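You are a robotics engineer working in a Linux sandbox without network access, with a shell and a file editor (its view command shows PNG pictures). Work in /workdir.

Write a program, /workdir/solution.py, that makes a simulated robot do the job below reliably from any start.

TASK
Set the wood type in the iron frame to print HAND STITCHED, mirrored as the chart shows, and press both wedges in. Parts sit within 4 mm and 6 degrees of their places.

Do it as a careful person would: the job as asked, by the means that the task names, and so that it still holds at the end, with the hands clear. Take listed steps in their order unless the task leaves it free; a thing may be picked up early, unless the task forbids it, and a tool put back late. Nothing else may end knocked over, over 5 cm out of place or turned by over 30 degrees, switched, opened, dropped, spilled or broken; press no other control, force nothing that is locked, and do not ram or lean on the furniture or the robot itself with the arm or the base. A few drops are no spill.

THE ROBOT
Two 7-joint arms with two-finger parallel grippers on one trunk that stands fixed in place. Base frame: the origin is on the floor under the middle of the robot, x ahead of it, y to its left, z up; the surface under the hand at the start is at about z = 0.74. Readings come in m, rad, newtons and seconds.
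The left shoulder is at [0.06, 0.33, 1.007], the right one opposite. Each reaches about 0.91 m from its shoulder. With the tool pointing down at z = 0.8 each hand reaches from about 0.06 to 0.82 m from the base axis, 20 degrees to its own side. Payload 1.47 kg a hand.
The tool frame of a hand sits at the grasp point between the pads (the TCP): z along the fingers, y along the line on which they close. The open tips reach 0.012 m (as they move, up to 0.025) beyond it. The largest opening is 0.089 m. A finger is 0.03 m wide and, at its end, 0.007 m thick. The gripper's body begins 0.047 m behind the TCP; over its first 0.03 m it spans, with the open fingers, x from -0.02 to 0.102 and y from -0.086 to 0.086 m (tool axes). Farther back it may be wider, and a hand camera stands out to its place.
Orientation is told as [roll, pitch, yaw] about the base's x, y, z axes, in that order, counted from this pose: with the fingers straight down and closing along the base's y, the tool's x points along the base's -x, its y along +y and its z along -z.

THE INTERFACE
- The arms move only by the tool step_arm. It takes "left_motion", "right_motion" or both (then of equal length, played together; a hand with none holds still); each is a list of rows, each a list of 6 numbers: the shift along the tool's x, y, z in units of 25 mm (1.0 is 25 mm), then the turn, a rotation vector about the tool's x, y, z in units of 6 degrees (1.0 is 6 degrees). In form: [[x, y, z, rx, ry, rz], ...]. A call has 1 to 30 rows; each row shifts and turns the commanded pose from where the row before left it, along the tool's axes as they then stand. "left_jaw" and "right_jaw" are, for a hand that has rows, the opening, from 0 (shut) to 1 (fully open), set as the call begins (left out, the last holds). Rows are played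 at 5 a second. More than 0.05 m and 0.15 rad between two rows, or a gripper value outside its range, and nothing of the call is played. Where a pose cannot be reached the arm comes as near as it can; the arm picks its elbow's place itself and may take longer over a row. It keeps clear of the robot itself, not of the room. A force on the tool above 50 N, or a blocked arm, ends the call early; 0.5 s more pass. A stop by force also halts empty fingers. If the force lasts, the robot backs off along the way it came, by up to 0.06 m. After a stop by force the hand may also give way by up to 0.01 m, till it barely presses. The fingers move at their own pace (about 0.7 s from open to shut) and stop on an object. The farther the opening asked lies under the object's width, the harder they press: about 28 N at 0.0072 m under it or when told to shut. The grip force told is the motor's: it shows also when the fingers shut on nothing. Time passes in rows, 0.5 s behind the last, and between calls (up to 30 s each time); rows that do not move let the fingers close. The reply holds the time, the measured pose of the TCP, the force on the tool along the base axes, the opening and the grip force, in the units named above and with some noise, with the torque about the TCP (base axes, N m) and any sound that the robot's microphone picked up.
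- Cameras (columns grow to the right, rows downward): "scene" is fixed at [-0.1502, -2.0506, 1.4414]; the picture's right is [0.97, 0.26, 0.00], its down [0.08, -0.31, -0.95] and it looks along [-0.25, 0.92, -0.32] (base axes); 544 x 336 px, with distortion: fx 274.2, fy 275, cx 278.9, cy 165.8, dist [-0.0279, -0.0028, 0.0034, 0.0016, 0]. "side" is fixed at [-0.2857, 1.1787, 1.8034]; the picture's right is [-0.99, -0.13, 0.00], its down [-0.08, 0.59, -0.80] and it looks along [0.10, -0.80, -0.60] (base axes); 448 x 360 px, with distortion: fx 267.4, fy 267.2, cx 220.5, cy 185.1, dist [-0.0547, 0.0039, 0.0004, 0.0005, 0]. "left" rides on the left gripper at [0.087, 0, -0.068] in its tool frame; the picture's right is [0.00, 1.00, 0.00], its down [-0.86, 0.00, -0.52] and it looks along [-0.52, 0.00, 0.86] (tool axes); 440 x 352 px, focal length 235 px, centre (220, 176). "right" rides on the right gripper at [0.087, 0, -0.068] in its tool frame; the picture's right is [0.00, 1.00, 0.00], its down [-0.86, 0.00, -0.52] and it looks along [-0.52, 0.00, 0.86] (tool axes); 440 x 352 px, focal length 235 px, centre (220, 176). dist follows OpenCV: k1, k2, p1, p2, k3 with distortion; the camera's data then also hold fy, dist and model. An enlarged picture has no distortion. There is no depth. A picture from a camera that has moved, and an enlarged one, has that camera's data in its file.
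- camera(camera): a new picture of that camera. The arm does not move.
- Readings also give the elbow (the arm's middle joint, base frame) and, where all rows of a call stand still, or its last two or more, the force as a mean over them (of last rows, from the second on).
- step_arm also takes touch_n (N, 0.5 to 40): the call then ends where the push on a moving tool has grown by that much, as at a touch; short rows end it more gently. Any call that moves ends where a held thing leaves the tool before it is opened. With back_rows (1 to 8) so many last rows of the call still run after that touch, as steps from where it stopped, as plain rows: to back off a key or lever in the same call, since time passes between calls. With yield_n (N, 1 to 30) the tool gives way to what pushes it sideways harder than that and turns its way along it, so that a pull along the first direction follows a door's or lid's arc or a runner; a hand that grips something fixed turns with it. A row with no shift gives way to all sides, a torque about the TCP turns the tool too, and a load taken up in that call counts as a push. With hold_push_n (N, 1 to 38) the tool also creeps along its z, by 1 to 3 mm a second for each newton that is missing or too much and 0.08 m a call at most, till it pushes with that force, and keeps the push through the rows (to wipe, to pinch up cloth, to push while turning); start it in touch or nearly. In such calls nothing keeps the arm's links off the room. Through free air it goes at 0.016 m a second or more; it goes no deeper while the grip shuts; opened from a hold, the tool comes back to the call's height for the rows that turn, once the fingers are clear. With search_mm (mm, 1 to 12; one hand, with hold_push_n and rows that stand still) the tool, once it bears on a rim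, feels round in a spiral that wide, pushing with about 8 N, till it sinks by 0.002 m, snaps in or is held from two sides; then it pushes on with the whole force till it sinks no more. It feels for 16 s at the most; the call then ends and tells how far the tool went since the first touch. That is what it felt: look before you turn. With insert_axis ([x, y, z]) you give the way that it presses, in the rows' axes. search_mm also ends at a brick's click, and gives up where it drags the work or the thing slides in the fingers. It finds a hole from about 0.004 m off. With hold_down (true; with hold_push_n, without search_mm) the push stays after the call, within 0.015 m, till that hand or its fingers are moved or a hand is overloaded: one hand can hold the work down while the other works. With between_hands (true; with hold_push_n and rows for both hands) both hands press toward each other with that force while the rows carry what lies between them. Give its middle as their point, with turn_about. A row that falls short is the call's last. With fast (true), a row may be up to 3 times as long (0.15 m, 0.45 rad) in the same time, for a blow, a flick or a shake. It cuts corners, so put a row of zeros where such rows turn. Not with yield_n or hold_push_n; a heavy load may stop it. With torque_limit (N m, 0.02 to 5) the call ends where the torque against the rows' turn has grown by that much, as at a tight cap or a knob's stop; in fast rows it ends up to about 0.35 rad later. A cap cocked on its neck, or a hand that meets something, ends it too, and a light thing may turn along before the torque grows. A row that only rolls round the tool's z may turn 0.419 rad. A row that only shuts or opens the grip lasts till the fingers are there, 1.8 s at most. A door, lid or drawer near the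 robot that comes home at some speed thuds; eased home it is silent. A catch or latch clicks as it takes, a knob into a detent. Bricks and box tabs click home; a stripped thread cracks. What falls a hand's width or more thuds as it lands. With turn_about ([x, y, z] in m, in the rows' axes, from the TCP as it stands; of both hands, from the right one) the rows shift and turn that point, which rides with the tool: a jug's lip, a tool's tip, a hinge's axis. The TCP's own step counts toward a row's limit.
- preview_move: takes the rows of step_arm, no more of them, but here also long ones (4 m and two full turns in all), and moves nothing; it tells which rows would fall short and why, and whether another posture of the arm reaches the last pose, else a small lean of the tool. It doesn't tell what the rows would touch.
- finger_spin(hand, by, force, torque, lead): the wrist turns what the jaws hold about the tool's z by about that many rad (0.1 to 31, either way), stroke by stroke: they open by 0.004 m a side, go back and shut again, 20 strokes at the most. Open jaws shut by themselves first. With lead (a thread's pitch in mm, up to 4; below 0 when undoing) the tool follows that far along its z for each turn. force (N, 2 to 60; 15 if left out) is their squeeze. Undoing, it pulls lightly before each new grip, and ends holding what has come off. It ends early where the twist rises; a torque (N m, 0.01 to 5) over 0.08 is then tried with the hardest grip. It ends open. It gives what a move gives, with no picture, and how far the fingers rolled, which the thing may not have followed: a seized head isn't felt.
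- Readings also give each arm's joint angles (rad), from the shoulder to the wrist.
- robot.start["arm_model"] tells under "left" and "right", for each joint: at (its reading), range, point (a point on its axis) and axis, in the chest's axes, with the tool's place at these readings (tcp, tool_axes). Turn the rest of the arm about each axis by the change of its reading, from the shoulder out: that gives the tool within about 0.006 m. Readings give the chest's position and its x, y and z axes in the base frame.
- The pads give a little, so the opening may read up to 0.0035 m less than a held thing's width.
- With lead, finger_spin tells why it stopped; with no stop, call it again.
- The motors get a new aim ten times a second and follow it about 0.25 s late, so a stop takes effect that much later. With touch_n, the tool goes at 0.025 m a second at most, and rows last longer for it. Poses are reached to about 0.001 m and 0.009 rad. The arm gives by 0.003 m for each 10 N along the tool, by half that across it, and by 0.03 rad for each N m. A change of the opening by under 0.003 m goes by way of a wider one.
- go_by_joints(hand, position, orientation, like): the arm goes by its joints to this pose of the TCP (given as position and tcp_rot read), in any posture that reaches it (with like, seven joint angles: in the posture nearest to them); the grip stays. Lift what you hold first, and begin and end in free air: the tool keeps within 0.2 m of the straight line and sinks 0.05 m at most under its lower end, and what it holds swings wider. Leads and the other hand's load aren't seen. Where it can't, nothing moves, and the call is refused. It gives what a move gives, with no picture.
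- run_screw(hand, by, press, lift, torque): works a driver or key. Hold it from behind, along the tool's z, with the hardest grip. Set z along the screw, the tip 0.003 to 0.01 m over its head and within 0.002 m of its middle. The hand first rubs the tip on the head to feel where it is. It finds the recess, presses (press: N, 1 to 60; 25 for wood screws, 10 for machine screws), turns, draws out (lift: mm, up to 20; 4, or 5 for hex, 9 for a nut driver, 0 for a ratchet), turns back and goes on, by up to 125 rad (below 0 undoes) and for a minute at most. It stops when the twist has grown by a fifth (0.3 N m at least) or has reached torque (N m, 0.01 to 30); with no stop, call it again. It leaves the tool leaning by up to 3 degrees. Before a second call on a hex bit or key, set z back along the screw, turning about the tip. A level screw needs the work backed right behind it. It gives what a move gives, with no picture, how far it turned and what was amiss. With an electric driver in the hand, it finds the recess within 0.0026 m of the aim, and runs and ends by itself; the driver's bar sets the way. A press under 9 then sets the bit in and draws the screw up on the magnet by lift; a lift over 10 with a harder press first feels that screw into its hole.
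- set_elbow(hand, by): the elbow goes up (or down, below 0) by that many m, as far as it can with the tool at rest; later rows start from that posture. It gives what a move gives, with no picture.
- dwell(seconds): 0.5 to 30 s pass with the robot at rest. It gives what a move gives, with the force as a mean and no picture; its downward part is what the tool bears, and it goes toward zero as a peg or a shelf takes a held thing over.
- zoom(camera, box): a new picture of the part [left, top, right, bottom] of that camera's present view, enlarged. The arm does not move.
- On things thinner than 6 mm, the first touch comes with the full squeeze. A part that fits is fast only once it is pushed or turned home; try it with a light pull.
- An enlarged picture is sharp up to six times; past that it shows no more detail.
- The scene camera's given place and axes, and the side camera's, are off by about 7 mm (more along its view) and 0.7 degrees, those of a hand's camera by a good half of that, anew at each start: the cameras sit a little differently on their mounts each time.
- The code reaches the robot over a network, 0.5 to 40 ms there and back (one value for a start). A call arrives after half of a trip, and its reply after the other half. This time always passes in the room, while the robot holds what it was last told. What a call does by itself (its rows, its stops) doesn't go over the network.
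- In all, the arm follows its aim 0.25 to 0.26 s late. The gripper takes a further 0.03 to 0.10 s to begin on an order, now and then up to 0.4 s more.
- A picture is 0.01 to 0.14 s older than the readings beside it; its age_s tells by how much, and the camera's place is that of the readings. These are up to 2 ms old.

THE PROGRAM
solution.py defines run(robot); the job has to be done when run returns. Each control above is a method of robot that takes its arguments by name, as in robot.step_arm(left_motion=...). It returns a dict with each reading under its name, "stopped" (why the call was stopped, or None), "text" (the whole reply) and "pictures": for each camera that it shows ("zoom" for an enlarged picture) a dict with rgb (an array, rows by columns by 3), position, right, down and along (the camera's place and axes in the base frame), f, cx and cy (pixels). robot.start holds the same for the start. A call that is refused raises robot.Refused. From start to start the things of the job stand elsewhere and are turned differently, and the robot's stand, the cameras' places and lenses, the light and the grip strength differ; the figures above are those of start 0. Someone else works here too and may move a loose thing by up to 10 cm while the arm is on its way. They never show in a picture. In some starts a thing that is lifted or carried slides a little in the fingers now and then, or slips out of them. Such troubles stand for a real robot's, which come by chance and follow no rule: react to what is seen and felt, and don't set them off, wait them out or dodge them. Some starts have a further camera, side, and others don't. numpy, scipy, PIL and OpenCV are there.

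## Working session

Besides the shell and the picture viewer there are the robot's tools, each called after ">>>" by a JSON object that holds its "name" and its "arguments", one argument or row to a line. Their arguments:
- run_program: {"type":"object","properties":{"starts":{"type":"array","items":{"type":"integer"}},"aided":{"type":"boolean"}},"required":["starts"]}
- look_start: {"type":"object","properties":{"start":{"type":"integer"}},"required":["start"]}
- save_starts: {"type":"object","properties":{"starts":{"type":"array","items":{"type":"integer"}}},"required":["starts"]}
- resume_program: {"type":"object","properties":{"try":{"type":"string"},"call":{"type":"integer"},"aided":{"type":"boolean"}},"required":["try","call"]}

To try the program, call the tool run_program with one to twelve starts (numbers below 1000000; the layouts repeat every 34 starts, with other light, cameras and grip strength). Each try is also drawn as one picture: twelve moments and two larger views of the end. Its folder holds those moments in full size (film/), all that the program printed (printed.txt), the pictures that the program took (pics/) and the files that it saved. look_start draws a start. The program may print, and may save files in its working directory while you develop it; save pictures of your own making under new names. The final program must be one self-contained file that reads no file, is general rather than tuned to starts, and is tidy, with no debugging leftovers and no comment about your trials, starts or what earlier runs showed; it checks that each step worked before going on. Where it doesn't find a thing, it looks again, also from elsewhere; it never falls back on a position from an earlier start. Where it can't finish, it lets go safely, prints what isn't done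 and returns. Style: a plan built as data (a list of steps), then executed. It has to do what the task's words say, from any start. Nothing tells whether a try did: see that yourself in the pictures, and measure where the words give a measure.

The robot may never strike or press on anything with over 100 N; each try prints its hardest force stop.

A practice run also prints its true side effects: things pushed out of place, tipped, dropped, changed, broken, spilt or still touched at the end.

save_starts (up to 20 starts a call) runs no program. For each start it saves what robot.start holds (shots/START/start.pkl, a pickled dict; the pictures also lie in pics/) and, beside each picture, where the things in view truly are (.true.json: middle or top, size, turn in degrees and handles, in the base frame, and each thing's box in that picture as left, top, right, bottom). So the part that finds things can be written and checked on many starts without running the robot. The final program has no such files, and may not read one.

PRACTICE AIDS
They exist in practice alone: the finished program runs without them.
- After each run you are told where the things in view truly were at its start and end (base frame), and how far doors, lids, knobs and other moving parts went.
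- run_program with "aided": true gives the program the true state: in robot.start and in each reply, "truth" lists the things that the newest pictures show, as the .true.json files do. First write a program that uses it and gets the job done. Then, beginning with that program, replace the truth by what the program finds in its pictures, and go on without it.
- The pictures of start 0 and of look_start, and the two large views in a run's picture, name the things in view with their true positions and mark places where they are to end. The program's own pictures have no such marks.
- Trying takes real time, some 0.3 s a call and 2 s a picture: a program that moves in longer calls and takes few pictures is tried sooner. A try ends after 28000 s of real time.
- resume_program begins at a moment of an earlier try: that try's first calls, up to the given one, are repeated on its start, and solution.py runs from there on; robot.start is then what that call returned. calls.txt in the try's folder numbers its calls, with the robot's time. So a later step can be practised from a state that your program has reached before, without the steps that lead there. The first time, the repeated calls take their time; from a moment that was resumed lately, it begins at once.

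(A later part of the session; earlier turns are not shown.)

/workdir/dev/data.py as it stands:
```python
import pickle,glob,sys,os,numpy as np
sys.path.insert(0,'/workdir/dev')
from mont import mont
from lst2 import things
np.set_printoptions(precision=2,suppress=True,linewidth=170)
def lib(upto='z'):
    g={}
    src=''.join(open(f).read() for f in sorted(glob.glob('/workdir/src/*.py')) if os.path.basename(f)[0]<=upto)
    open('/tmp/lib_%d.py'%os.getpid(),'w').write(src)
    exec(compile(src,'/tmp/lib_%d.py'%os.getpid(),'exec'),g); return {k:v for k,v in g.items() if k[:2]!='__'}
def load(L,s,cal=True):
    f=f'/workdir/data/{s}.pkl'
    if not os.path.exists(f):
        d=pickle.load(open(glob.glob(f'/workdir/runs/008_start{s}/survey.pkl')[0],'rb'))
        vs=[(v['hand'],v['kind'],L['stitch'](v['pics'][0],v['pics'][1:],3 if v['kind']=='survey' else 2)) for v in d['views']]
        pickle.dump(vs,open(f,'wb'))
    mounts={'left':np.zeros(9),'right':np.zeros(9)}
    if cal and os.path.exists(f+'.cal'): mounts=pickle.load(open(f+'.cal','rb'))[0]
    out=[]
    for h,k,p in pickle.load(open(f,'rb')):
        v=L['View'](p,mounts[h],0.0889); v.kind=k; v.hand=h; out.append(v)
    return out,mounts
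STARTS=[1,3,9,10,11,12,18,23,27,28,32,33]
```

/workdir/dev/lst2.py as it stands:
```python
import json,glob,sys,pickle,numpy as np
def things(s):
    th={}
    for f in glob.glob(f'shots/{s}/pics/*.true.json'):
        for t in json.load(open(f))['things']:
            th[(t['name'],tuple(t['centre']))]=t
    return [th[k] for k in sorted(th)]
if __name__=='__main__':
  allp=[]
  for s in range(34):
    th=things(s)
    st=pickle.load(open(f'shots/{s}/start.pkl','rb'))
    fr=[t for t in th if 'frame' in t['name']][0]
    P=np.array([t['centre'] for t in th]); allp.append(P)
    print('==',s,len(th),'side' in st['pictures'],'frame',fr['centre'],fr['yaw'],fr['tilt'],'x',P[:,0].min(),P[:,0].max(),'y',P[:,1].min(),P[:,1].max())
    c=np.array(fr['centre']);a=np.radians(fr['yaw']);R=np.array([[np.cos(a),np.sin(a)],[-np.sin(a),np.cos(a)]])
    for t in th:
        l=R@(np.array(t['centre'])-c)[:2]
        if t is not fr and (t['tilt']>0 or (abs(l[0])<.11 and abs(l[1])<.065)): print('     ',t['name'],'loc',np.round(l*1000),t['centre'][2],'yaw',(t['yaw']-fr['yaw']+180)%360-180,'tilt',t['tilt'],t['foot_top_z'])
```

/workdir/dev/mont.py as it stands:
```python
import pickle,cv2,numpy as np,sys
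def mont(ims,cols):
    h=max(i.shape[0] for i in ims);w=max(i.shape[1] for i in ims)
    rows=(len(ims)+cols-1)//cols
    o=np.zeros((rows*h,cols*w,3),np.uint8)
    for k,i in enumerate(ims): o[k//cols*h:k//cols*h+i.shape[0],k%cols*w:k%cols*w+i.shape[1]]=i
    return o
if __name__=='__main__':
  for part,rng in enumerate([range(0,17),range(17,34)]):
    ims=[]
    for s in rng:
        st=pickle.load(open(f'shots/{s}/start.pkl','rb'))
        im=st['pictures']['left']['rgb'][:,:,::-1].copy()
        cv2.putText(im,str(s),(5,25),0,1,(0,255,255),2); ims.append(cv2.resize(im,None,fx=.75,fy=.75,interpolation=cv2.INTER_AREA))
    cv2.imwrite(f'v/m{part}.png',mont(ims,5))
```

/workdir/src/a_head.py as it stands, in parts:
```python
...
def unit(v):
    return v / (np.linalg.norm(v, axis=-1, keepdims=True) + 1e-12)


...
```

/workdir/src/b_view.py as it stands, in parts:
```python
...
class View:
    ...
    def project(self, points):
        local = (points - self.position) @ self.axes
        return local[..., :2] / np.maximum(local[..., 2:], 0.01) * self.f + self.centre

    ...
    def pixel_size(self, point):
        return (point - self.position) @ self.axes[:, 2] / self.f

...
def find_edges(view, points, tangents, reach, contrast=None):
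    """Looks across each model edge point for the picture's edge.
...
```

View /workdir/v/a.png

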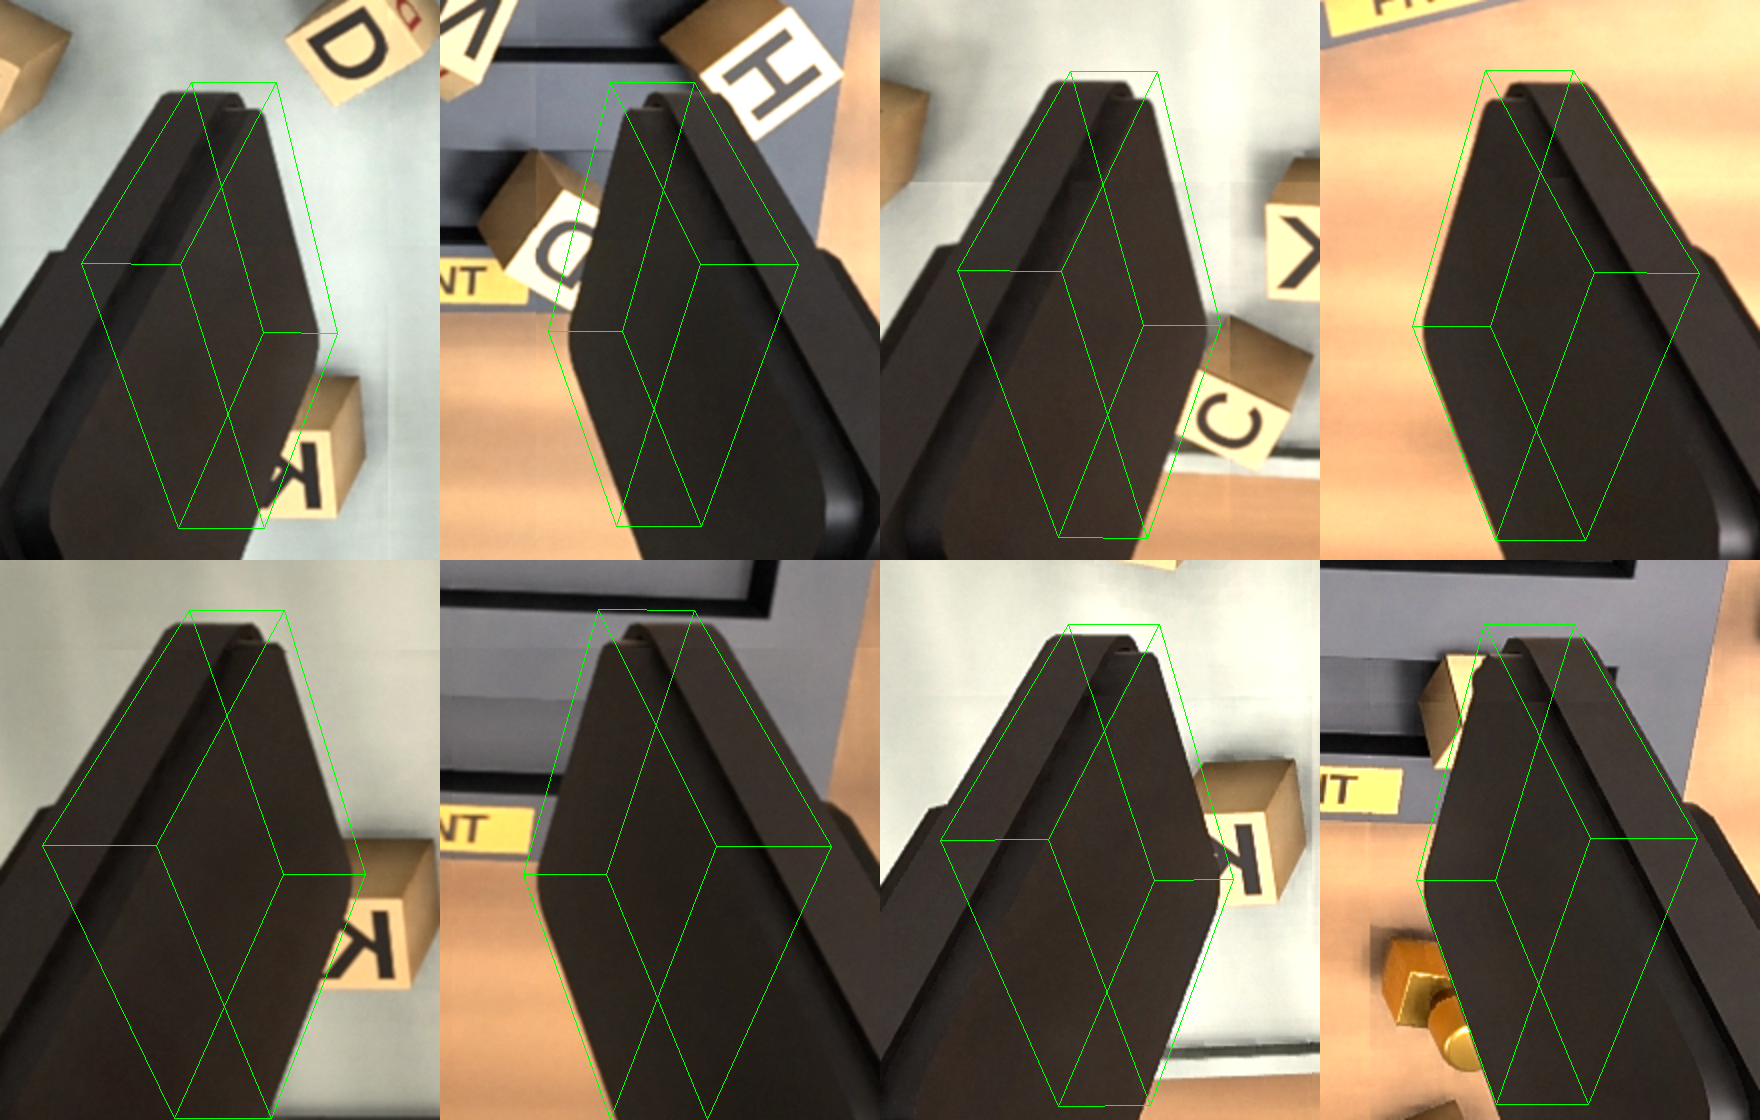

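```bash
cd /workdir; cat > /tmp/t.py <<'E'
import sys,time; sys.path.insert(0,'dev')
from data import *
L=lib(); globals().update(L)
E=[((15,51.4,-4),(15,51.4,8)),((10,44.45,10.4),(-10,44.45,10.4)),((-14,44.45,6),(-14,44.45,-12)),((14,50.5,11.8),(14,48,11.8))]
out=[]
for s in STARTS:
  vs,mounts=load(L,s)
  for h in mounts:
    row=[]
    for side in (-1,1):
      for a,b in E:
        a,b=np.array([a,b])*[1,side,1]*MM; P=np.linspace(a,b,8); T=np.tile(unit(b-a)*side,(8,1)); rs=[]
        for v in vs:
          if v.hand!=h: continue
          v.clear[:]=1; W=P@v.tool[1].T+v.tool[0]
          f,n,st=find_edges(v,W,T@v.tool[1].T,1.5*MM,np.full((8,3),-.4)); rs+=list((((f-v.project(W))*n).sum(1)*v.pixel_size(W[4])*1e3)[st>.05])
        row.append(np.median(rs) if len(rs)>30 else np.nan)
    out.append(row)
out=np.array(out); print(out[::3]); print(np.nanmedian(out,0),np.nanstd(out,0))
E
python3 /tmp/t.py
```

```text
[[-0.98  0.02  0.05 -0.23 -0.84 -0.1  -0.14 -0.15]
 [-0.86  0.35 -0.16  0.52 -0.78  0.41 -0.06  0.5 ]
 [-0.44 -0.18 -0.24  0.01 -0.9   0.28  0.18  0.08]
 [-0.98 -0.21 -0.15 -0.21 -1.18  0.22  0.31 -0.37]
 [-0.86 -0.33  0.02 -0.45 -0.68 -0.39 -0.12 -0.41]
 [-1.07  0.51  0.21  0.41 -0.44  0.15 -0.39  0.63]
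 [-0.75 -0.18 -0.06 -0.15 -0.82 -0.07  0.03 -0.12]
 [-0.6  -0.56 -0.37 -0.31 -0.99  0.05  0.17 -0.26]]
[-0.86 -0.1   0.03 -0.16 -0.82  0.05 -0.01 -0.07] [0.36 0.37 0.3  0.31 0.28 0.29 0.25 0.33]
```

```bash
cd /workdir && ls && ls src dev data && wc -l src/*.py dev/*.py
```

```text
data
dev
pics
runs
shots
solution.py
src
start0
v
data:
1.pkl
1.pkl.cal
10.pkl
10.pkl.cal
11.pkl
11.pkl.cal
12.pkl
12.pkl.cal
18.pkl
18.pkl.cal
23.pkl
23.pkl.cal
27.pkl
27.pkl.cal
28.pkl
28.pkl.cal
3.pkl
3.pkl.cal
32.pkl
32.pkl.cal
33.pkl
33.pkl.cal
9.pkl
9.pkl.cal

dev:
base.py
cal0.py
chroma.py
data.py
e1.py
e2.py
e3.py
e4.py
kin.py
lst.py
lst2.py
mm.py
mont.py
t_cal.py

src:
a_head.py
b_view.py
c_frame.py
   81 src/a_head.py
  138 src/b_view.py
  141 src/c_frame.py
   49 dev/base.py
   57 dev/cal0.py
   13 dev/chroma.py
   23 dev/data.py
   16 dev/e1.py
   30 dev/e2.py
   38 dev/e3.py
   32 dev/e4.py
   58 dev/kin.py
   11 dev/lst.py
   19 dev/lst2.py
    4 dev/mm.py
   15 dev/mont.py
   17 dev/t_cal.py
  742 total
```

```bash
cd /workdir && cat src/*.py && cat dev/kin.py dev/base.py dev/data.py dev/e4.py dev/t_cal.py dev/lst2.py dev/mont.py
```

```text
"""Sets wood type in the iron frame so that it prints HAND STITCHED, and presses both wedges in.

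Lengths are in metres and angles in radians, unless a name or comment says otherwise.
A pose is a pair (position, rotation matrix) in the robot's base frame.
"""
import itertools

import cv2
import numpy as np
from scipy import ndimage
from scipy.spatial.transform import Rotation

cv2.setNumThreads(1)

MM = 0.001
X, Y, Z = np.eye(3)

# The bench, the trays and the frame. Frame axes: x to the right, y to the back, origin on the top face.
TABLE_Z = 0.74
TRAY_Z = 0.756
FRAME_HALF = np.array([100.0, 55.0]) * MM
FRAME_HEIGHT = 17 * MM
CHANNEL_HALF = np.array([78.15, 12.75]) * MM
CHANNEL_DEPTH = 10 * MM
LABEL_HALF = np.array([30.0, 6.0]) * MM
LABEL_Y = -46 * MM
ROW_Y = {"back": 24 * MM, "front": -24 * MM}

# The forme as the chart shows it; each row is listed from its right end.
FORME = {"back": ["H", "A", "N", "D", "sprig", "wedge"],
         "front": ["S", "T", "I", "T", "C", "H", "E", "D", "wedge"]}

# The hand. Tool axes at zero roll, pitch and yaw, and the camera's place and axes in the tool frame.
TOOL_DOWN = np.diag([-1.0, 1.0, -1.0])
CAMERA_AT = np.array([0.087, 0.0, -0.068])
CAMERA_LEAN = 0.5445
CAMERA_AXES = np.array([[0, -np.cos(CAMERA_LEAN), -np.sin(CAMERA_LEAN)],
                        [1, 0, 0],
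                        [0, -np.sin(CAMERA_LEAN), np.cos(CAMERA_LEAN)]])
PICTURE = np.array([440, 352])
FULL_OPENING = 0.0889


def wrap(angle):
    return (angle + np.pi) % (2 * np.pi) - np.pi


def unit(v):
    return v / (np.linalg.norm(v, axis=-1, keepdims=True) + 1e-12)


def spin(axis, angle):
    """Rotation matrices about one unit axis, for one angle or an array of them."""
    k = np.cross(np.eye(3), axis)
    a = np.asarray(angle, float)[..., None, None]
    return np.eye(3) + np.sin(a) * k + (1 - np.cos(a)) * (k @ k)


def turn_by(vector):
    return Rotation.from_rotvec(vector).as_matrix()


def turn_between(a, b):
    """The rotation vector, in base axes, that takes rotation a to rotation b."""
    return Rotation.from_matrix(b @ np.swapaxes(a, -1, -2)).as_rotvec()


def angle_between(a, b):
    return np.linalg.norm(turn_between(a, b), axis=-1)


def grid(*axes):
    """All combinations of the given coordinates, one point to a row."""
    return np.stack(np.meshgrid(*axes, indexing="ij"), -1).reshape(-1, len(axes))


def finger_reach(opening):
    """How far the fingertips stand out beyond the TCP at this opening."""
    return np.interp(opening / MM, [0, 13, 24, 36, 49, 67, 89], [24.3, 25.2, 25.3, 24.5, 23.0, 19.6, 12.4]) * MM


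# ---------------------------------------------------------------- pictures

def sample(image, pixels):
    """The image at an array of sub-pixel places."""
    flat = pixels.reshape(-1, 2).astype(np.float32)
    count = len(flat)
    flat = np.concatenate([flat, np.zeros((-count % 1024, 2), np.float32)]).reshape(-1, 1024, 2)
    values = cv2.remap(image, flat, None, cv2.INTER_LINEAR, borderMode=cv2.BORDER_REPLICATE)
    return values.reshape(-1, *image.shape[2:])[:count].reshape(pixels.shape[:-1] + image.shape[2:])


def stitch(whole, tiles, zoom):
    """One large picture from the enlarged tiles of a view, exposed like the plain picture."""
    width, height = PICTURE
    large = cv2.resize(whole["rgb"], None, fx=zoom, fy=zoom, interpolation=cv2.INTER_CUBIC)

    def tone(rgb):
        small = cv2.resize(rgb, None, fx=0.125, fy=0.125, interpolation=cv2.INTER_AREA)
        return cv2.GaussianBlur(small.astype(np.float32), (0, 0), 4) + 2

    for tile in tiles:
        left = round(whole["cx"] * zoom - tile["cx"])
        top = round(whole["cy"] * zoom - tile["cy"])
        part = large[top:top + height, left:left + width]
        gain = cv2.resize(tone(part) / tone(tile["rgb"]), (width, height))
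        part[:] = np.clip(tile["rgb"] * gain, 0, 255)
    steady = {key: np.mean([p[key] for p in [whole] + tiles], 0) for key in ("position", "right", "down", "along")}
    return dict(steady, rgb=large, f=whole["f"] * zoom, cx=whole["cx"] * zoom, cy=whole["cy"] * zoom)


class View:
    """A hand camera's picture. mount is that camera's error (shift, turn), shared by all its views."""

    def __init__(self, picture, mount, opening):
        self.rgb = picture["rgb"]
        self.f = picture["f"]
        self.centre = np.array([picture["cx"], picture["cy"]]) - 0.5
        self.size = np.array(self.rgb.shape[1::-1])
        axes = np.array([picture["right"], picture["down"], picture["along"]]).T
        self.told = np.array(picture["position"]), Rotation.from_matrix(axes).as_matrix()
        self.mount = mount
        self.opening = opening
        self.refresh()

    def aim(self, mount):
        position, axes = self.told
        self.position = position + axes @ mount[:3] + mount[6:]
        self.axes = axes @ turn_by(mount[3:6])

    def refresh(self):
        """Takes over the mount's present values and marks where the fingers cover the picture."""
        position, axes = self.told
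        self.aim(self.mount)
        tool = axes @ CAMERA_AXES.T
        tcp = position - tool @ CAMERA_AT + self.mount[6:]
        self.tool = tcp, tool
        self.clear = np.ones(self.rgb.shape[:2], np.uint8)
        tip = finger_reach(self.opening)
        shapes = [grid([-0.04, 0.04], [-0.05, 0.05], [-0.06, -0.046])]
        for side, (thick, near, far) in itertools.product((-1, 1), ((8, 22, -1), (15, 45, 17), (30, 70, 38))):
            shapes.append(grid([-17 * MM, 17 * MM], side * (self.opening / 2 + np.array([-0.5, thick]) * MM),
                               tip - np.array([near, far]) * MM))
        for corners in shapes:
            outline = cv2.convexHull(self.project(corners @ tool.T + tcp).astype(np.int32))
            cv2.fillConvexPoly(self.clear, outline, 0)

    def project(self, points):
        local = (points - self.position) @ self.axes
        return local[..., :2] / np.maximum(local[..., 2:], 0.01) * self.f + self.centre

    def rays(self, pixels):
        flat = (pixels - self.centre) / self.f
        return np.concatenate([flat, np.ones_like(flat[..., :1])], -1) @ self.axes.T

    def on_level(self, pixels, z):
        rays = self.rays(pixels)
        return self.position + rays * (z - self.position[2]) / np.minimum(rays[..., 2:], -1e-3)

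    def pixel_size(self, point):
        return (point - self.position) @ self.axes[:, 2] / self.f

    def shows(self, pixels, border=3):
        inside = ((pixels >= border) & (pixels < self.size - 1 - border)).all(-1)
        at = np.clip(pixels, 0, self.size - 1).astype(int)
        return inside & (self.clear[at[..., 1], at[..., 0]] > 0)


def log_colour(rgb):
    return np.log(np.asarray(rgb, np.float32) + 6)


def find_edges(view, points, tangents, reach, contrast=None):
    """Looks across each model edge point for the picture's edge.

    contrast gives for each point the colour change to expect along the normal; None takes any change.
    Returns the pixels found, the normals there and the edges' strengths (0 where there is none).
    """
    pixels = view.project(points)
    along = unit(view.project(points + tangents * MM) - pixels)
    normals = along[:, ::-1] * [1, -1]
    size = view.pixel_size(points.mean(0))
    pitch = max(0.8, 0.2 * MM / size)
    half = int(reach / size / pitch) + 3
    offsets = np.arange(-half, half + 1) * pitch
    lines = pixels[:, None] + normals[:, None] * offsets[:, None]
    strips = lines[:, :, None] + along[:, None, None] * (np.linspace(-2, 2, 5) * pitch)[:, None]
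    profile = log_colour(sample(view.rgb, strips).mean(2, dtype=np.float32))
    slope = ndimage.gaussian_filter1d(profile, 0.9, axis=1, order=1, mode="nearest")
    slope = np.linalg.norm(slope, axis=2) if contrast is None else np.einsum("nkc,nc->nk", slope, contrast)
    before, here, after = slope[:, :-2], slope[:, 1:-1], slope[:, 2:]
    peaks = (here > before) & (here >= after) & (here > 0) & view.shows(lines[:, 1:-1])
    nearness = np.exp(-(offsets[1:-1] / offsets[-1]) ** 2)
    best = np.argmax(peaks * np.sqrt(np.maximum(here, 0)) * nearness, axis=1)
    pick = np.arange(len(points)), best
    shift = (before[pick] - after[pick]) / (2 * (before[pick] - 2 * here[pick] + after[pick]) - 1e-9)
    found = pixels + normals * (offsets[best + 1] + np.clip(shift, -1, 1) * pitch)[:, None]
    return found, normals, here[pick] * peaks[pick] * view.shows(pixels)


def robust_fit(misses, start, steps, scale, prior):
    """Gauss-Newton on misses(values) that gives outliers beyond scale little weight.

    prior is a pair (expected values, their spreads), which are weighed against misses of that scale.
    """
    values = np.array(start, float)
    expected, spread = prior
    stiffness = (scale / np.asarray(spread, float)) ** 2
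    now = misses(values)
    slopes = np.stack([(misses(values + 1e-5 * e) - now) / 1e-5 for e in np.eye(len(values))], 1)
    for _ in range(steps):
        weights = 1 / (1 + (now / scale) ** 2) ** 2
        step = np.linalg.solve(slopes.T * weights @ slopes + np.diag(stiffness),
                               -slopes.T @ (weights * now) - stiffness * (values - expected))
        values += step
        now = now + slopes @ step
    return values, now


# ---------------------------------------------------------------- the bench and the frame

class Bench:
    """The bench from above, in cells, sorted by colour into wood, iron, pale things and brass."""

    CELL = 2.5 * MM
    XS = np.arange(0.22, 0.98, CELL)
    YS = np.arange(-0.68, 0.72, CELL)

    def __init__(self, views, z):
        shape = len(self.XS), len(self.YS)
        self.cells = grid(self.XS, self.YS, [z]).reshape(*shape, 3)
        self.seen = np.zeros(shape, np.float32)
        votes = np.zeros((4, *shape), np.float32)
        for view in views:
            pixels = view.project(self.cells)
            shown = view.shows(pixels)
            votes += shown * self.kinds(log_colour(sample(cv2.blur(view.rgb, (3, 3)), pixels)) - wood_colour(view))
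            self.seen += shown
        self.wood, self.iron, self.pale, self.brass = votes / np.maximum(self.seen, 1)

    @staticmethod
    def kinds(colour):
        red, green, blue = np.moveaxis(colour, -1, 0)
        grey = red - blue < -0.27
        brass = green - blue > 0.3
        return np.array([~grey & ~brass & (green > -0.45), grey & (green < -0.08), grey & (green >= -0.08), brass])

    def at(self, layer, points):
        index = (points[..., :2] - [self.XS[0], self.YS[0]]) / self.CELL
        return sample(layer.astype(np.float32), index[..., ::-1])


def wood_colour(view):
    """The bench top's log colour in this view: the commonest of its warm colours."""
    colour = log_colour(view.rgb[::6, ::6])[view.clear[::6, ::6] > 0]
    warmth = colour[:, 0] - colour[:, 2]
    lit = colour[:, 1] > np.percentile(colour[:, 1], 90) - 0.7
    return np.median(colour[lit & (warmth > np.percentile(warmth[lit], 95) - 0.2)], 0)


class Frame:
    """The iron frame's place: the middle of its top face, and its turn."""

    def __init__(self, x, y, yaw):
        self.values = np.array([x, y, yaw])
        self.position = np.array([x, y, TABLE_Z + FRAME_HEIGHT])
        self.axes = spin(Z, yaw)

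    def to_base(self, local):
        return np.asarray(local) @ self.axes.T + self.position

    def to_local(self, points):
        return (points - self.position) @ self.axes

    def covers(self, point, margin):
        return (np.abs(self.to_local(point)[..., :2]) < FRAME_HALF + margin).all(-1)

    def edges(self, view, detail):
        """Points on the edges that the view shows well, their directions and the colour change across them."""
        eye = self.to_local(view.position)
        points, outward = rectangle(FRAME_HALF, 0)
        wall_shows = ((eye - points) * outward).sum(1) > 0
        sets = [(points - wall_shows[:, None] * Z * FRAME_HEIGHT, outward, [1, 0, -1])]
        if detail:
            sets = [(points[~wall_shows], outward[~wall_shows], [0.8, 0.2, -0.4]),
                    (*rectangle(LABEL_HALF, LABEL_Y), [-0.6, -0.4, 0.2])]
            for y in ROW_Y.values():
                points, outward = rectangle(CHANNEL_HALF, y)
                wall_shows = (unit(eye - points) * outward).sum(1) < -0.12
                sets.append((points[wall_shows], outward[wall_shows], [0.4, 0.4, 0.4]))
        points, outward = (np.concatenate([s[i] for s in sets]) for i in (0, 1))
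        contrast = np.concatenate([np.tile(s[2], (len(s[0]), 1)) for s in sets])
        return points, np.cross(outward, Z), contrast


def rectangle(half, y):
    """Points round a level rectangle, with the outward directions."""
    points, outward = [], []
    for axis, side in itertools.product((0, 1), (-1, 1)):
        run = np.linspace(-1, 1, int(half[1 - axis] / 0.003) + 4)[1:-1] * half[1 - axis]
        points.append(np.eye(3)[axis] * side * half[axis] + run[:, None] * np.eye(3)[1 - axis] + y * Y)
        outward.append(np.tile(np.eye(3)[axis] * side, (len(run), 1)))
    return np.concatenate(points), np.concatenate(outward)


def locate_frame(bench):
    """The frame's rough place: an iron rectangle with no iron round it and brass on its front. Or None."""
    span = np.arange(-54, 55) * bench.CELL
    offsets = grid(span, span, [0]).reshape(len(span), len(span), 3)
    best = 0.45, None
    for yaw in np.radians(np.arange(0, 180, 4)):
        outside = (np.abs(offsets @ spin(Z, yaw))[..., :2] - FRAME_HALF).max(-1)
        inner, ring = outside < 0, (outside > 4 * MM) & (outside < 16 * MM)
        match = cv2.filter2D(bench.iron, -1, (inner / inner.sum() - ring / ring.sum()).astype(np.float32))
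        if match.max() > best[0]:
            best = match.max(), (*bench.cells.reshape(-1, 3)[match.argmax(), :2], yaw)
    if best[1] is None:
        return None
    x, y, yaw = best[1]
    label = grid(np.linspace(-36, 36, 25) * MM, LABEL_Y + np.linspace(-10, 10, 9) * MM, [0])
    return max((Frame(x, y, yaw), Frame(x, y, yaw + np.pi)),
               key=lambda frame: bench.at(bench.brass, frame.to_base(label)).sum())


def fit_frame(frame, views, reaches, mounts=()):
    """Fits the frame, and the camera mounts that are given, to the edges in the views.

    Returns the frame and the share of its edge points that agree.
    """
    def aim_views(values):
        for i, mount in enumerate(mounts):
            for view in views:
                if view.mount is mount:
                    view.aim(values[3 + 9 * i:12 + 9 * i])

    def misses(values):
        aim_views(values)
        trial = Frame(*values[:3])
        return np.concatenate([((view.project(trial.to_base(points)) - found) * normals).sum(1)
                               * view.pixel_size(frame.position) for view, points, found, normals in marks])

    values = np.concatenate([frame.values, *mounts])
    spread = [0.02, 0.02, 0.2] + ([0.001] * 3 + [0.003] * 3 + [0.0004] * 3) * len(mounts)
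    for reach in reaches:
        marks, tried = [], 0
        for view in views:
            points, tangents, contrast = frame.edges(view, detail=reach < 4 * MM)
            found, normals, strength = find_edges(view, frame.to_base(points), tangents @ frame.axes.T, reach, contrast)
            good = strength > 0.03
            marks.append((view, points[good], found[good], normals[good]))
            tried += view.shows(view.project(frame.to_base(points))).sum()
        expected = np.concatenate([frame.values, np.zeros(9 * len(mounts))])
        values, left = robust_fit(misses, values, 8, reach / 2.5, (expected, np.multiply(spread, 1 + reach / MM)))
        aim_views(values)
        frame = Frame(*values[:3])
    for i, mount in enumerate(mounts):
        mount[:] = values[3 + 9 * i:12 + 9 * i]
    return frame, (np.abs(left) < 0.6 * MM).sum() / max(tried, 20)


def spin(axis, angle):
    """Rotation matrices about one unit axis, for an array of angles."""
    k = np.cross(np.eye(3), axis)
    a = np.asarray(angle, float)[..., None, None]
    return np.eye(3) + np.sin(a) * k + (1 - np.cos(a)) * (k @ k)


class Kinematics:
    """One arm's joints: forward model, and postures with the elbow up for many poses at once."""

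    def __init__(self, start, hand):
        model = start["arm_model"][hand]
        chest = np.array(start["chest position"])
        self.side = 1 if hand == "left" else -1
        self.at = np.array(model["at"])
        self.limits = np.array(model["range"])
        self.points = np.array(model["point"]) + chest
        self.axes = np.array(model["axis"])
        self.axes /= np.linalg.norm(self.axes, axis=1)[:, None]
        self.tcp = np.array(model["tcp"]) + chest
        self.tool = Rotation.from_matrix(np.array(model["tool_axes"]).T).as_matrix()
        self.shoulder = self.points[0]

    def forward(self, q):
        rot, shift = np.tile(np.eye(3), (len(q), 1, 1)), np.zeros((len(q), 3))
        points, axes = [], []
        for i in range(7):
            points.append(rot @ self.points[i] + shift)
            axes.append(rot @ self.axes[i])
            rot = rot @ spin(self.axes[i], q[:, i] - self.at[i])
            shift = points[-1] - rot @ self.points[i]
        return rot @ self.tcp + shift, rot @ self.tool, np.stack(points, 1), np.stack(axes, 1)

    def solve(self, pos, rot, swivel=0.0, seed=None):
        """Joint angles for the poses, and their least distance from a limit (below 0: out of reach)."""
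        if seed is None:
            away = pos - 0.2 * rot[:, :, 2] - self.shoulder
            inward = -self.side * np.arctan2(away[:, 1], away[:, 0])
            q = np.tile([0.0, 0.3, swivel, 1.4, 0.0, 1.1, 0.0], (len(pos), 1))
            q[:, 0] = inward - swivel
            _, now, _, axes = self.forward(q)
            x_now, x_aim = now[:, :, 0], rot[:, :, 0]
            q[:, 6] = np.arctan2((np.cross(x_now, x_aim) * axes[:, 6]).sum(1), (x_now * x_aim).sum(1))
        else:
            q = seed.copy()
        free = np.array([1, 1, 0.05, 1, 1, 1, 1])
        for _ in range(25):
            p, r, points, axes = self.forward(q)
            turn = Rotation.from_matrix(rot @ r.transpose(0, 2, 1)).as_rotvec()
            miss = np.concatenate([pos - p, 0.2 * turn], 1)
            jac = np.concatenate([np.cross(axes, p[:, None] - points), 0.2 * axes], 2) * free[:, None]
            gram = jac.transpose(0, 2, 1) @ jac + 1e-4 * np.eye(6)
            step = (jac @ np.linalg.solve(gram, miss[..., None]))[..., 0] * free
            q += step * np.minimum(1, 0.4 / (np.abs(step).max(1, keepdims=True) + 1e-9))
        if seed is None:
            q[:, 6] = wrap(q[:, 6])
        room = np.minimum(q - self.limits[:, 0], self.limits[:, 1] - q).min(1)
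        return q, np.where(np.linalg.norm(miss, axis=1) < 0.001, room, -1.0)
import numpy as np, cv2, pickle, json
from scipy.spatial.transform import Rotation as Rot
R0=np.diag([-1.,1.,-1.])
def rot_of(rpy): return Rot.from_euler('xyz',rpy).as_matrix()@R0
def rpy_of(R): return Rot.from_matrix(R@R0.T).as_euler('xyz')
def Rz(a): return Rot.from_rotvec([0,0,a]).as_matrix()
def Ry(a): return Rot.from_rotvec([0,a,0]).as_matrix()
def Rx(a): return Rot.from_rotvec([a,0,0]).as_matrix()
class Bot:
    def __init__(s,robot):
        s.r=robot; s.last=robot.start; s.n=0
        s.cmd={h:s.pose(h) for h in('left','right')}
    def pose(s,h): return np.array(s.last[h+'_position']),rot_of(s.last[h+'_tcp_rot'])
    def rows(s,p0,Ra,p1,Rb,step=0.045,turn=0.14):
        rv=Rot.from_matrix(Ra.T@Rb).as_rotvec()
        n=max(1,int(np.ceil(max(np.linalg.norm(p1-p0)/step,np.linalg.norm(rv)/turn))))
        out=[];R=Ra
        for i in range(n):
            out.append(list(R.T@(p1-p0)/n/0.025)+list(rv/n/np.radians(6)))
            R=R@Rot.from_rotvec(rv/n).as_matrix()
        return [[float(v) for v in r] for r in out]
    def move(s,h,p,R,jaw=None,step=0.045,**kw):
        p=np.array(p,float)
        rows=s.rows(*s.pose(h),p,R,step)
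        for i in range(0,len(rows),30):
            a={h+'_motion':rows[i:i+30]}
            if jaw is not None: a[h+'_jaw']=jaw
            s.last=s.r.step_arm(**a,**kw)
        return s.last
    def save(s,pic,name):
        pickle.dump(pic,open(name+'.pkl','wb'))
        cv2.imwrite(name+'.png',pic['rgb'][:,:,::-1])
CAM=np.array([0.087,0,-0.068]); ALONG=np.array([-0.518,0,0.8554])
def look_pose(target,dist,az,el):
    """camera at dist from target; az = tool yaw; el = camera lean from straight down (forward +)"""
    R=Rz(az)@Ry(0.5445-el)@R0
    return np.array(target)-R@ALONG*dist-R@CAM,R
def project(pic,P):
    d=np.asarray(P)-pic['position']; z=d@pic['along']
    return np.stack([pic['cx']+pic['f']*(d@pic['right'])/z,pic['cy']+pic['f']*(d@pic['down'])/z],-1)
def zoom_at(b,h,P,k):
    p,R=b.pose(h); d=R.T@(np.array(P)-p)-CAM
    z=d@ALONG; u=220+235.4*d[1]/z; v=176+235.4*(d@np.array([-.8554,0,-.518]))/z
    w,hh=220/k,176/k
    u=np.clip(u,w,440-w); v=np.clip(v,hh,352-hh)
    r=b.r.zoom(camera=h,box=[float(u-w),float(v-hh),float(u+w),float(v+hh)])
    return r['pictures']['zoom']
Rotation=Rot
def wrap(a): return (a+np.pi)%(2*np.pi)-np.pi
import pickle,glob,sys,os,numpy as np
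sys.path.insert(0,'/workdir/dev')
from mont import mont
from lst2 import things
np.set_printoptions(precision=2,suppress=True,linewidth=170)
def lib(upto='z'):
    g={}
    src=''.join(open(f).read() for f in sorted(glob.glob('/workdir/src/*.py')) if os.path.basename(f)[0]<=upto)
    open('/tmp/lib_%d.py'%os.getpid(),'w').write(src)
    exec(compile(src,'/tmp/lib_%d.py'%os.getpid(),'exec'),g); return {k:v for k,v in g.items() if k[:2]!='__'}
def load(L,s,cal=True):
    f=f'/workdir/data/{s}.pkl'
    if not os.path.exists(f):
        d=pickle.load(open(glob.glob(f'/workdir/runs/008_start{s}/survey.pkl')[0],'rb'))
        vs=[(v['hand'],v['kind'],L['stitch'](v['pics'][0],v['pics'][1:],3 if v['kind']=='survey' else 2)) for v in d['views']]
        pickle.dump(vs,open(f,'wb'))
    mounts={'left':np.zeros(9),'right':np.zeros(9)}
    if cal and os.path.exists(f+'.cal'): mounts=pickle.load(open(f+'.cal','rb'))[0]
    out=[]
    for h,k,p in pickle.load(open(f,'rb')):
        v=L['View'](p,mounts[h],0.0889); v.kind=k; v.hand=h; out.append(v)
    return out,mounts
STARTS=[1,3,9,10,11,12,18,23,27,28,32,33]
def run(robot):
    b=Bot(robot); np.set_printoptions(precision=4,suppress=True,linewidth=150)
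    K={h:Kinematics(robot.start,h) for h in('left','right')}
    out=[]; truth={}
    def go(h,p,R):
        for sw in (0,-.5,.5):
            q,room=K[h].solve(p[None],R[None],sw)
            if room[0]>0.08: break
        else: print('no ik',h,p,room); return False
        try: b.last=robot.go_by_joints(hand=h,position=list(map(float,p)),orientation=list(map(float,rpy_of(R))),like=list(map(float,q[0])))
        except robot.Refused as e: print('refused',e); return False
        b.last=robot.step_arm(**{h+'_motion':[[0]*6]})
        return True
    def shoot(h,kind,k):
        r=robot.camera(camera=h); pics=[r['pictures'][h]]
        for t in r.get('truth',[]): truth[(t['name'],tuple(t['centre']))]=t
        w,hh=440/k,352/k
        for j in range(k):
            for i in range(k): pics.append(robot.zoom(camera=h,box=[i*w,j*hh,(i+1)*w,(j+1)*hh])['pictures']['zoom'])
        out.append(dict(hand=h,kind=kind,pics=pics,tool=b.pose(h)))
    park=lambda h,sg: go(h,np.array([0.36,sg*0.48,1.02]),Rz(sg*np.pi)@R0)
    park('right',-1)
    fr=[t for t in robot.start['truth'] if 'frame' in t['name']][0]; F=np.array(fr['centre'])+[0,0,.009]
    for h,sg in(('left',1),('right',-1)):
        for x,y,el in [(.34,.40,0),(.55,.40,0),(.74,.40,.25),(.74,.11,.25),(.55,.11,0),(.34,.11,0)]:
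            p,R=look_pose([x,sg*y,1.06],0,np.pi,el)
            if go(h,p,R): shoot(h,'survey',3)
        for az,el,d in [(0.5,.6,.2),(1.7,.3,.2),(3.14,.6,.26),(4.6,.55,.18)]:
            p,R=look_pose(F,d,sg*az,el)
            if go(h,p,R): shoot(h,'frame',2)
        park(h,sg)
    pickle.dump(dict(views=out,truth=list(truth.values())),open('survey.pkl','wb'))
import sys,time; sys.path.insert(0,'dev')
from data import *
L=lib(); globals().update(L)
ims=[]
for s in STARTS:
    vs,mounts=load(L,s,False); t=time.time()
    sv=[v for v in vs if v.kind=='survey']
    B=Bench(sv,0.757); fr=locate_frame(B); t1=time.time()
    T=[t for t in things(s) if 'frame' in t['name']][0]
    use=[v for v in vs if v.shows(v.project(fr.position))or v.kind=='frame']
    f2,share=fit_frame(fr,use,np.array([12,12,8,5,3,2,1.2,1.2])*MM,list(mounts.values()))
    print(s,'%.1f %.1f'%(t1-t,time.time()-t1),(fr.position-T['centre'])[:2]*1e3,(f2.position-T['centre'])[:2]*1e3,'%.2f %.2f'%(np.degrees(wrap(f2.values[2]-np.radians(T['yaw']))),share),mounts['left']*1e3,mounts['right']*1e3)
    pickle.dump((mounts,f2.values),open(f'data/{s}.pkl.cal','wb'))
    for v in vs: v.refresh()
    B=Bench(sv,0.759)
    ims.append((np.stack([B.iron+B.pale*.7,B.pale+B.brass+B.wood*.3,B.brass+B.wood*.5],-1).clip(0,1)*255).astype(np.uint8)[::-1,::-1])
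cv2.imwrite('v/a.png',mont(ims,3))
import json,glob,sys,pickle,numpy as np
def things(s):
    th={}
    for f in glob.glob(f'shots/{s}/pics/*.true.json'):
        for t in json.load(open(f))['things']:
            th[(t['name'],tuple(t['centre']))]=t
    return [th[k] for k in sorted(th)]
if __name__=='__main__':
  allp=[]
  for s in range(34):
    th=things(s)
    st=pickle.load(open(f'shots/{s}/start.pkl','rb'))
    fr=[t for t in th if 'frame' in t['name']][0]
    P=np.array([t['centre'] for t in th]); allp.append(P)
    print('==',s,len(th),'side' in st['pictures'],'frame',fr['centre'],fr['yaw'],fr['tilt'],'x',P[:,0].min(),P[:,0].max(),'y',P[:,1].min(),P[:,1].max())
    c=np.array(fr['centre']);a=np.radians(fr['yaw']);R=np.array([[np.cos(a),np.sin(a)],[-np.sin(a),np.cos(a)]])
    for t in th:
        l=R@(np.array(t['centre'])-c)[:2]
        if t is not fr and (t['tilt']>0 or (abs(l[0])<.11 and abs(l[1])<.065)): print('     ',t['name'],'loc',np.round(l*1000),t['centre'][2],'yaw',(t['yaw']-fr['yaw']+180)%360-180,'tilt',t['tilt'],t['foot_top_z'])
import pickle,cv2,numpy as np,sys
def mont(ims,cols):
    h=max(i.shape[0] for i in ims);w=max(i.shape[1] for i in ims)
    rows=(len(ims)+cols-1)//cols
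    o=np.zeros((rows*h,cols*w,3),np.uint8)
    for k,i in enumerate(ims): o[k//cols*h:k//cols*h+i.shape[0],k%cols*w:k%cols*w+i.shape[1]]=i
    return o
if __name__=='__main__':
  for part,rng in enumerate([range(0,17),range(17,34)]):
    ims=[]
    for s in rng:
        st=pickle.load(open(f'shots/{s}/start.pkl','rb'))
        im=st['pictures']['left']['rgb'][:,:,::-1].copy()
        cv2.putText(im,str(s),(5,25),0,1,(0,255,255),2); ims.append(cv2.resize(im,None,fx=.75,fy=.75,interpolation=cv2.INTER_AREA))
    cv2.imwrite(f'v/m{part}.png',mont(ims,5))
```

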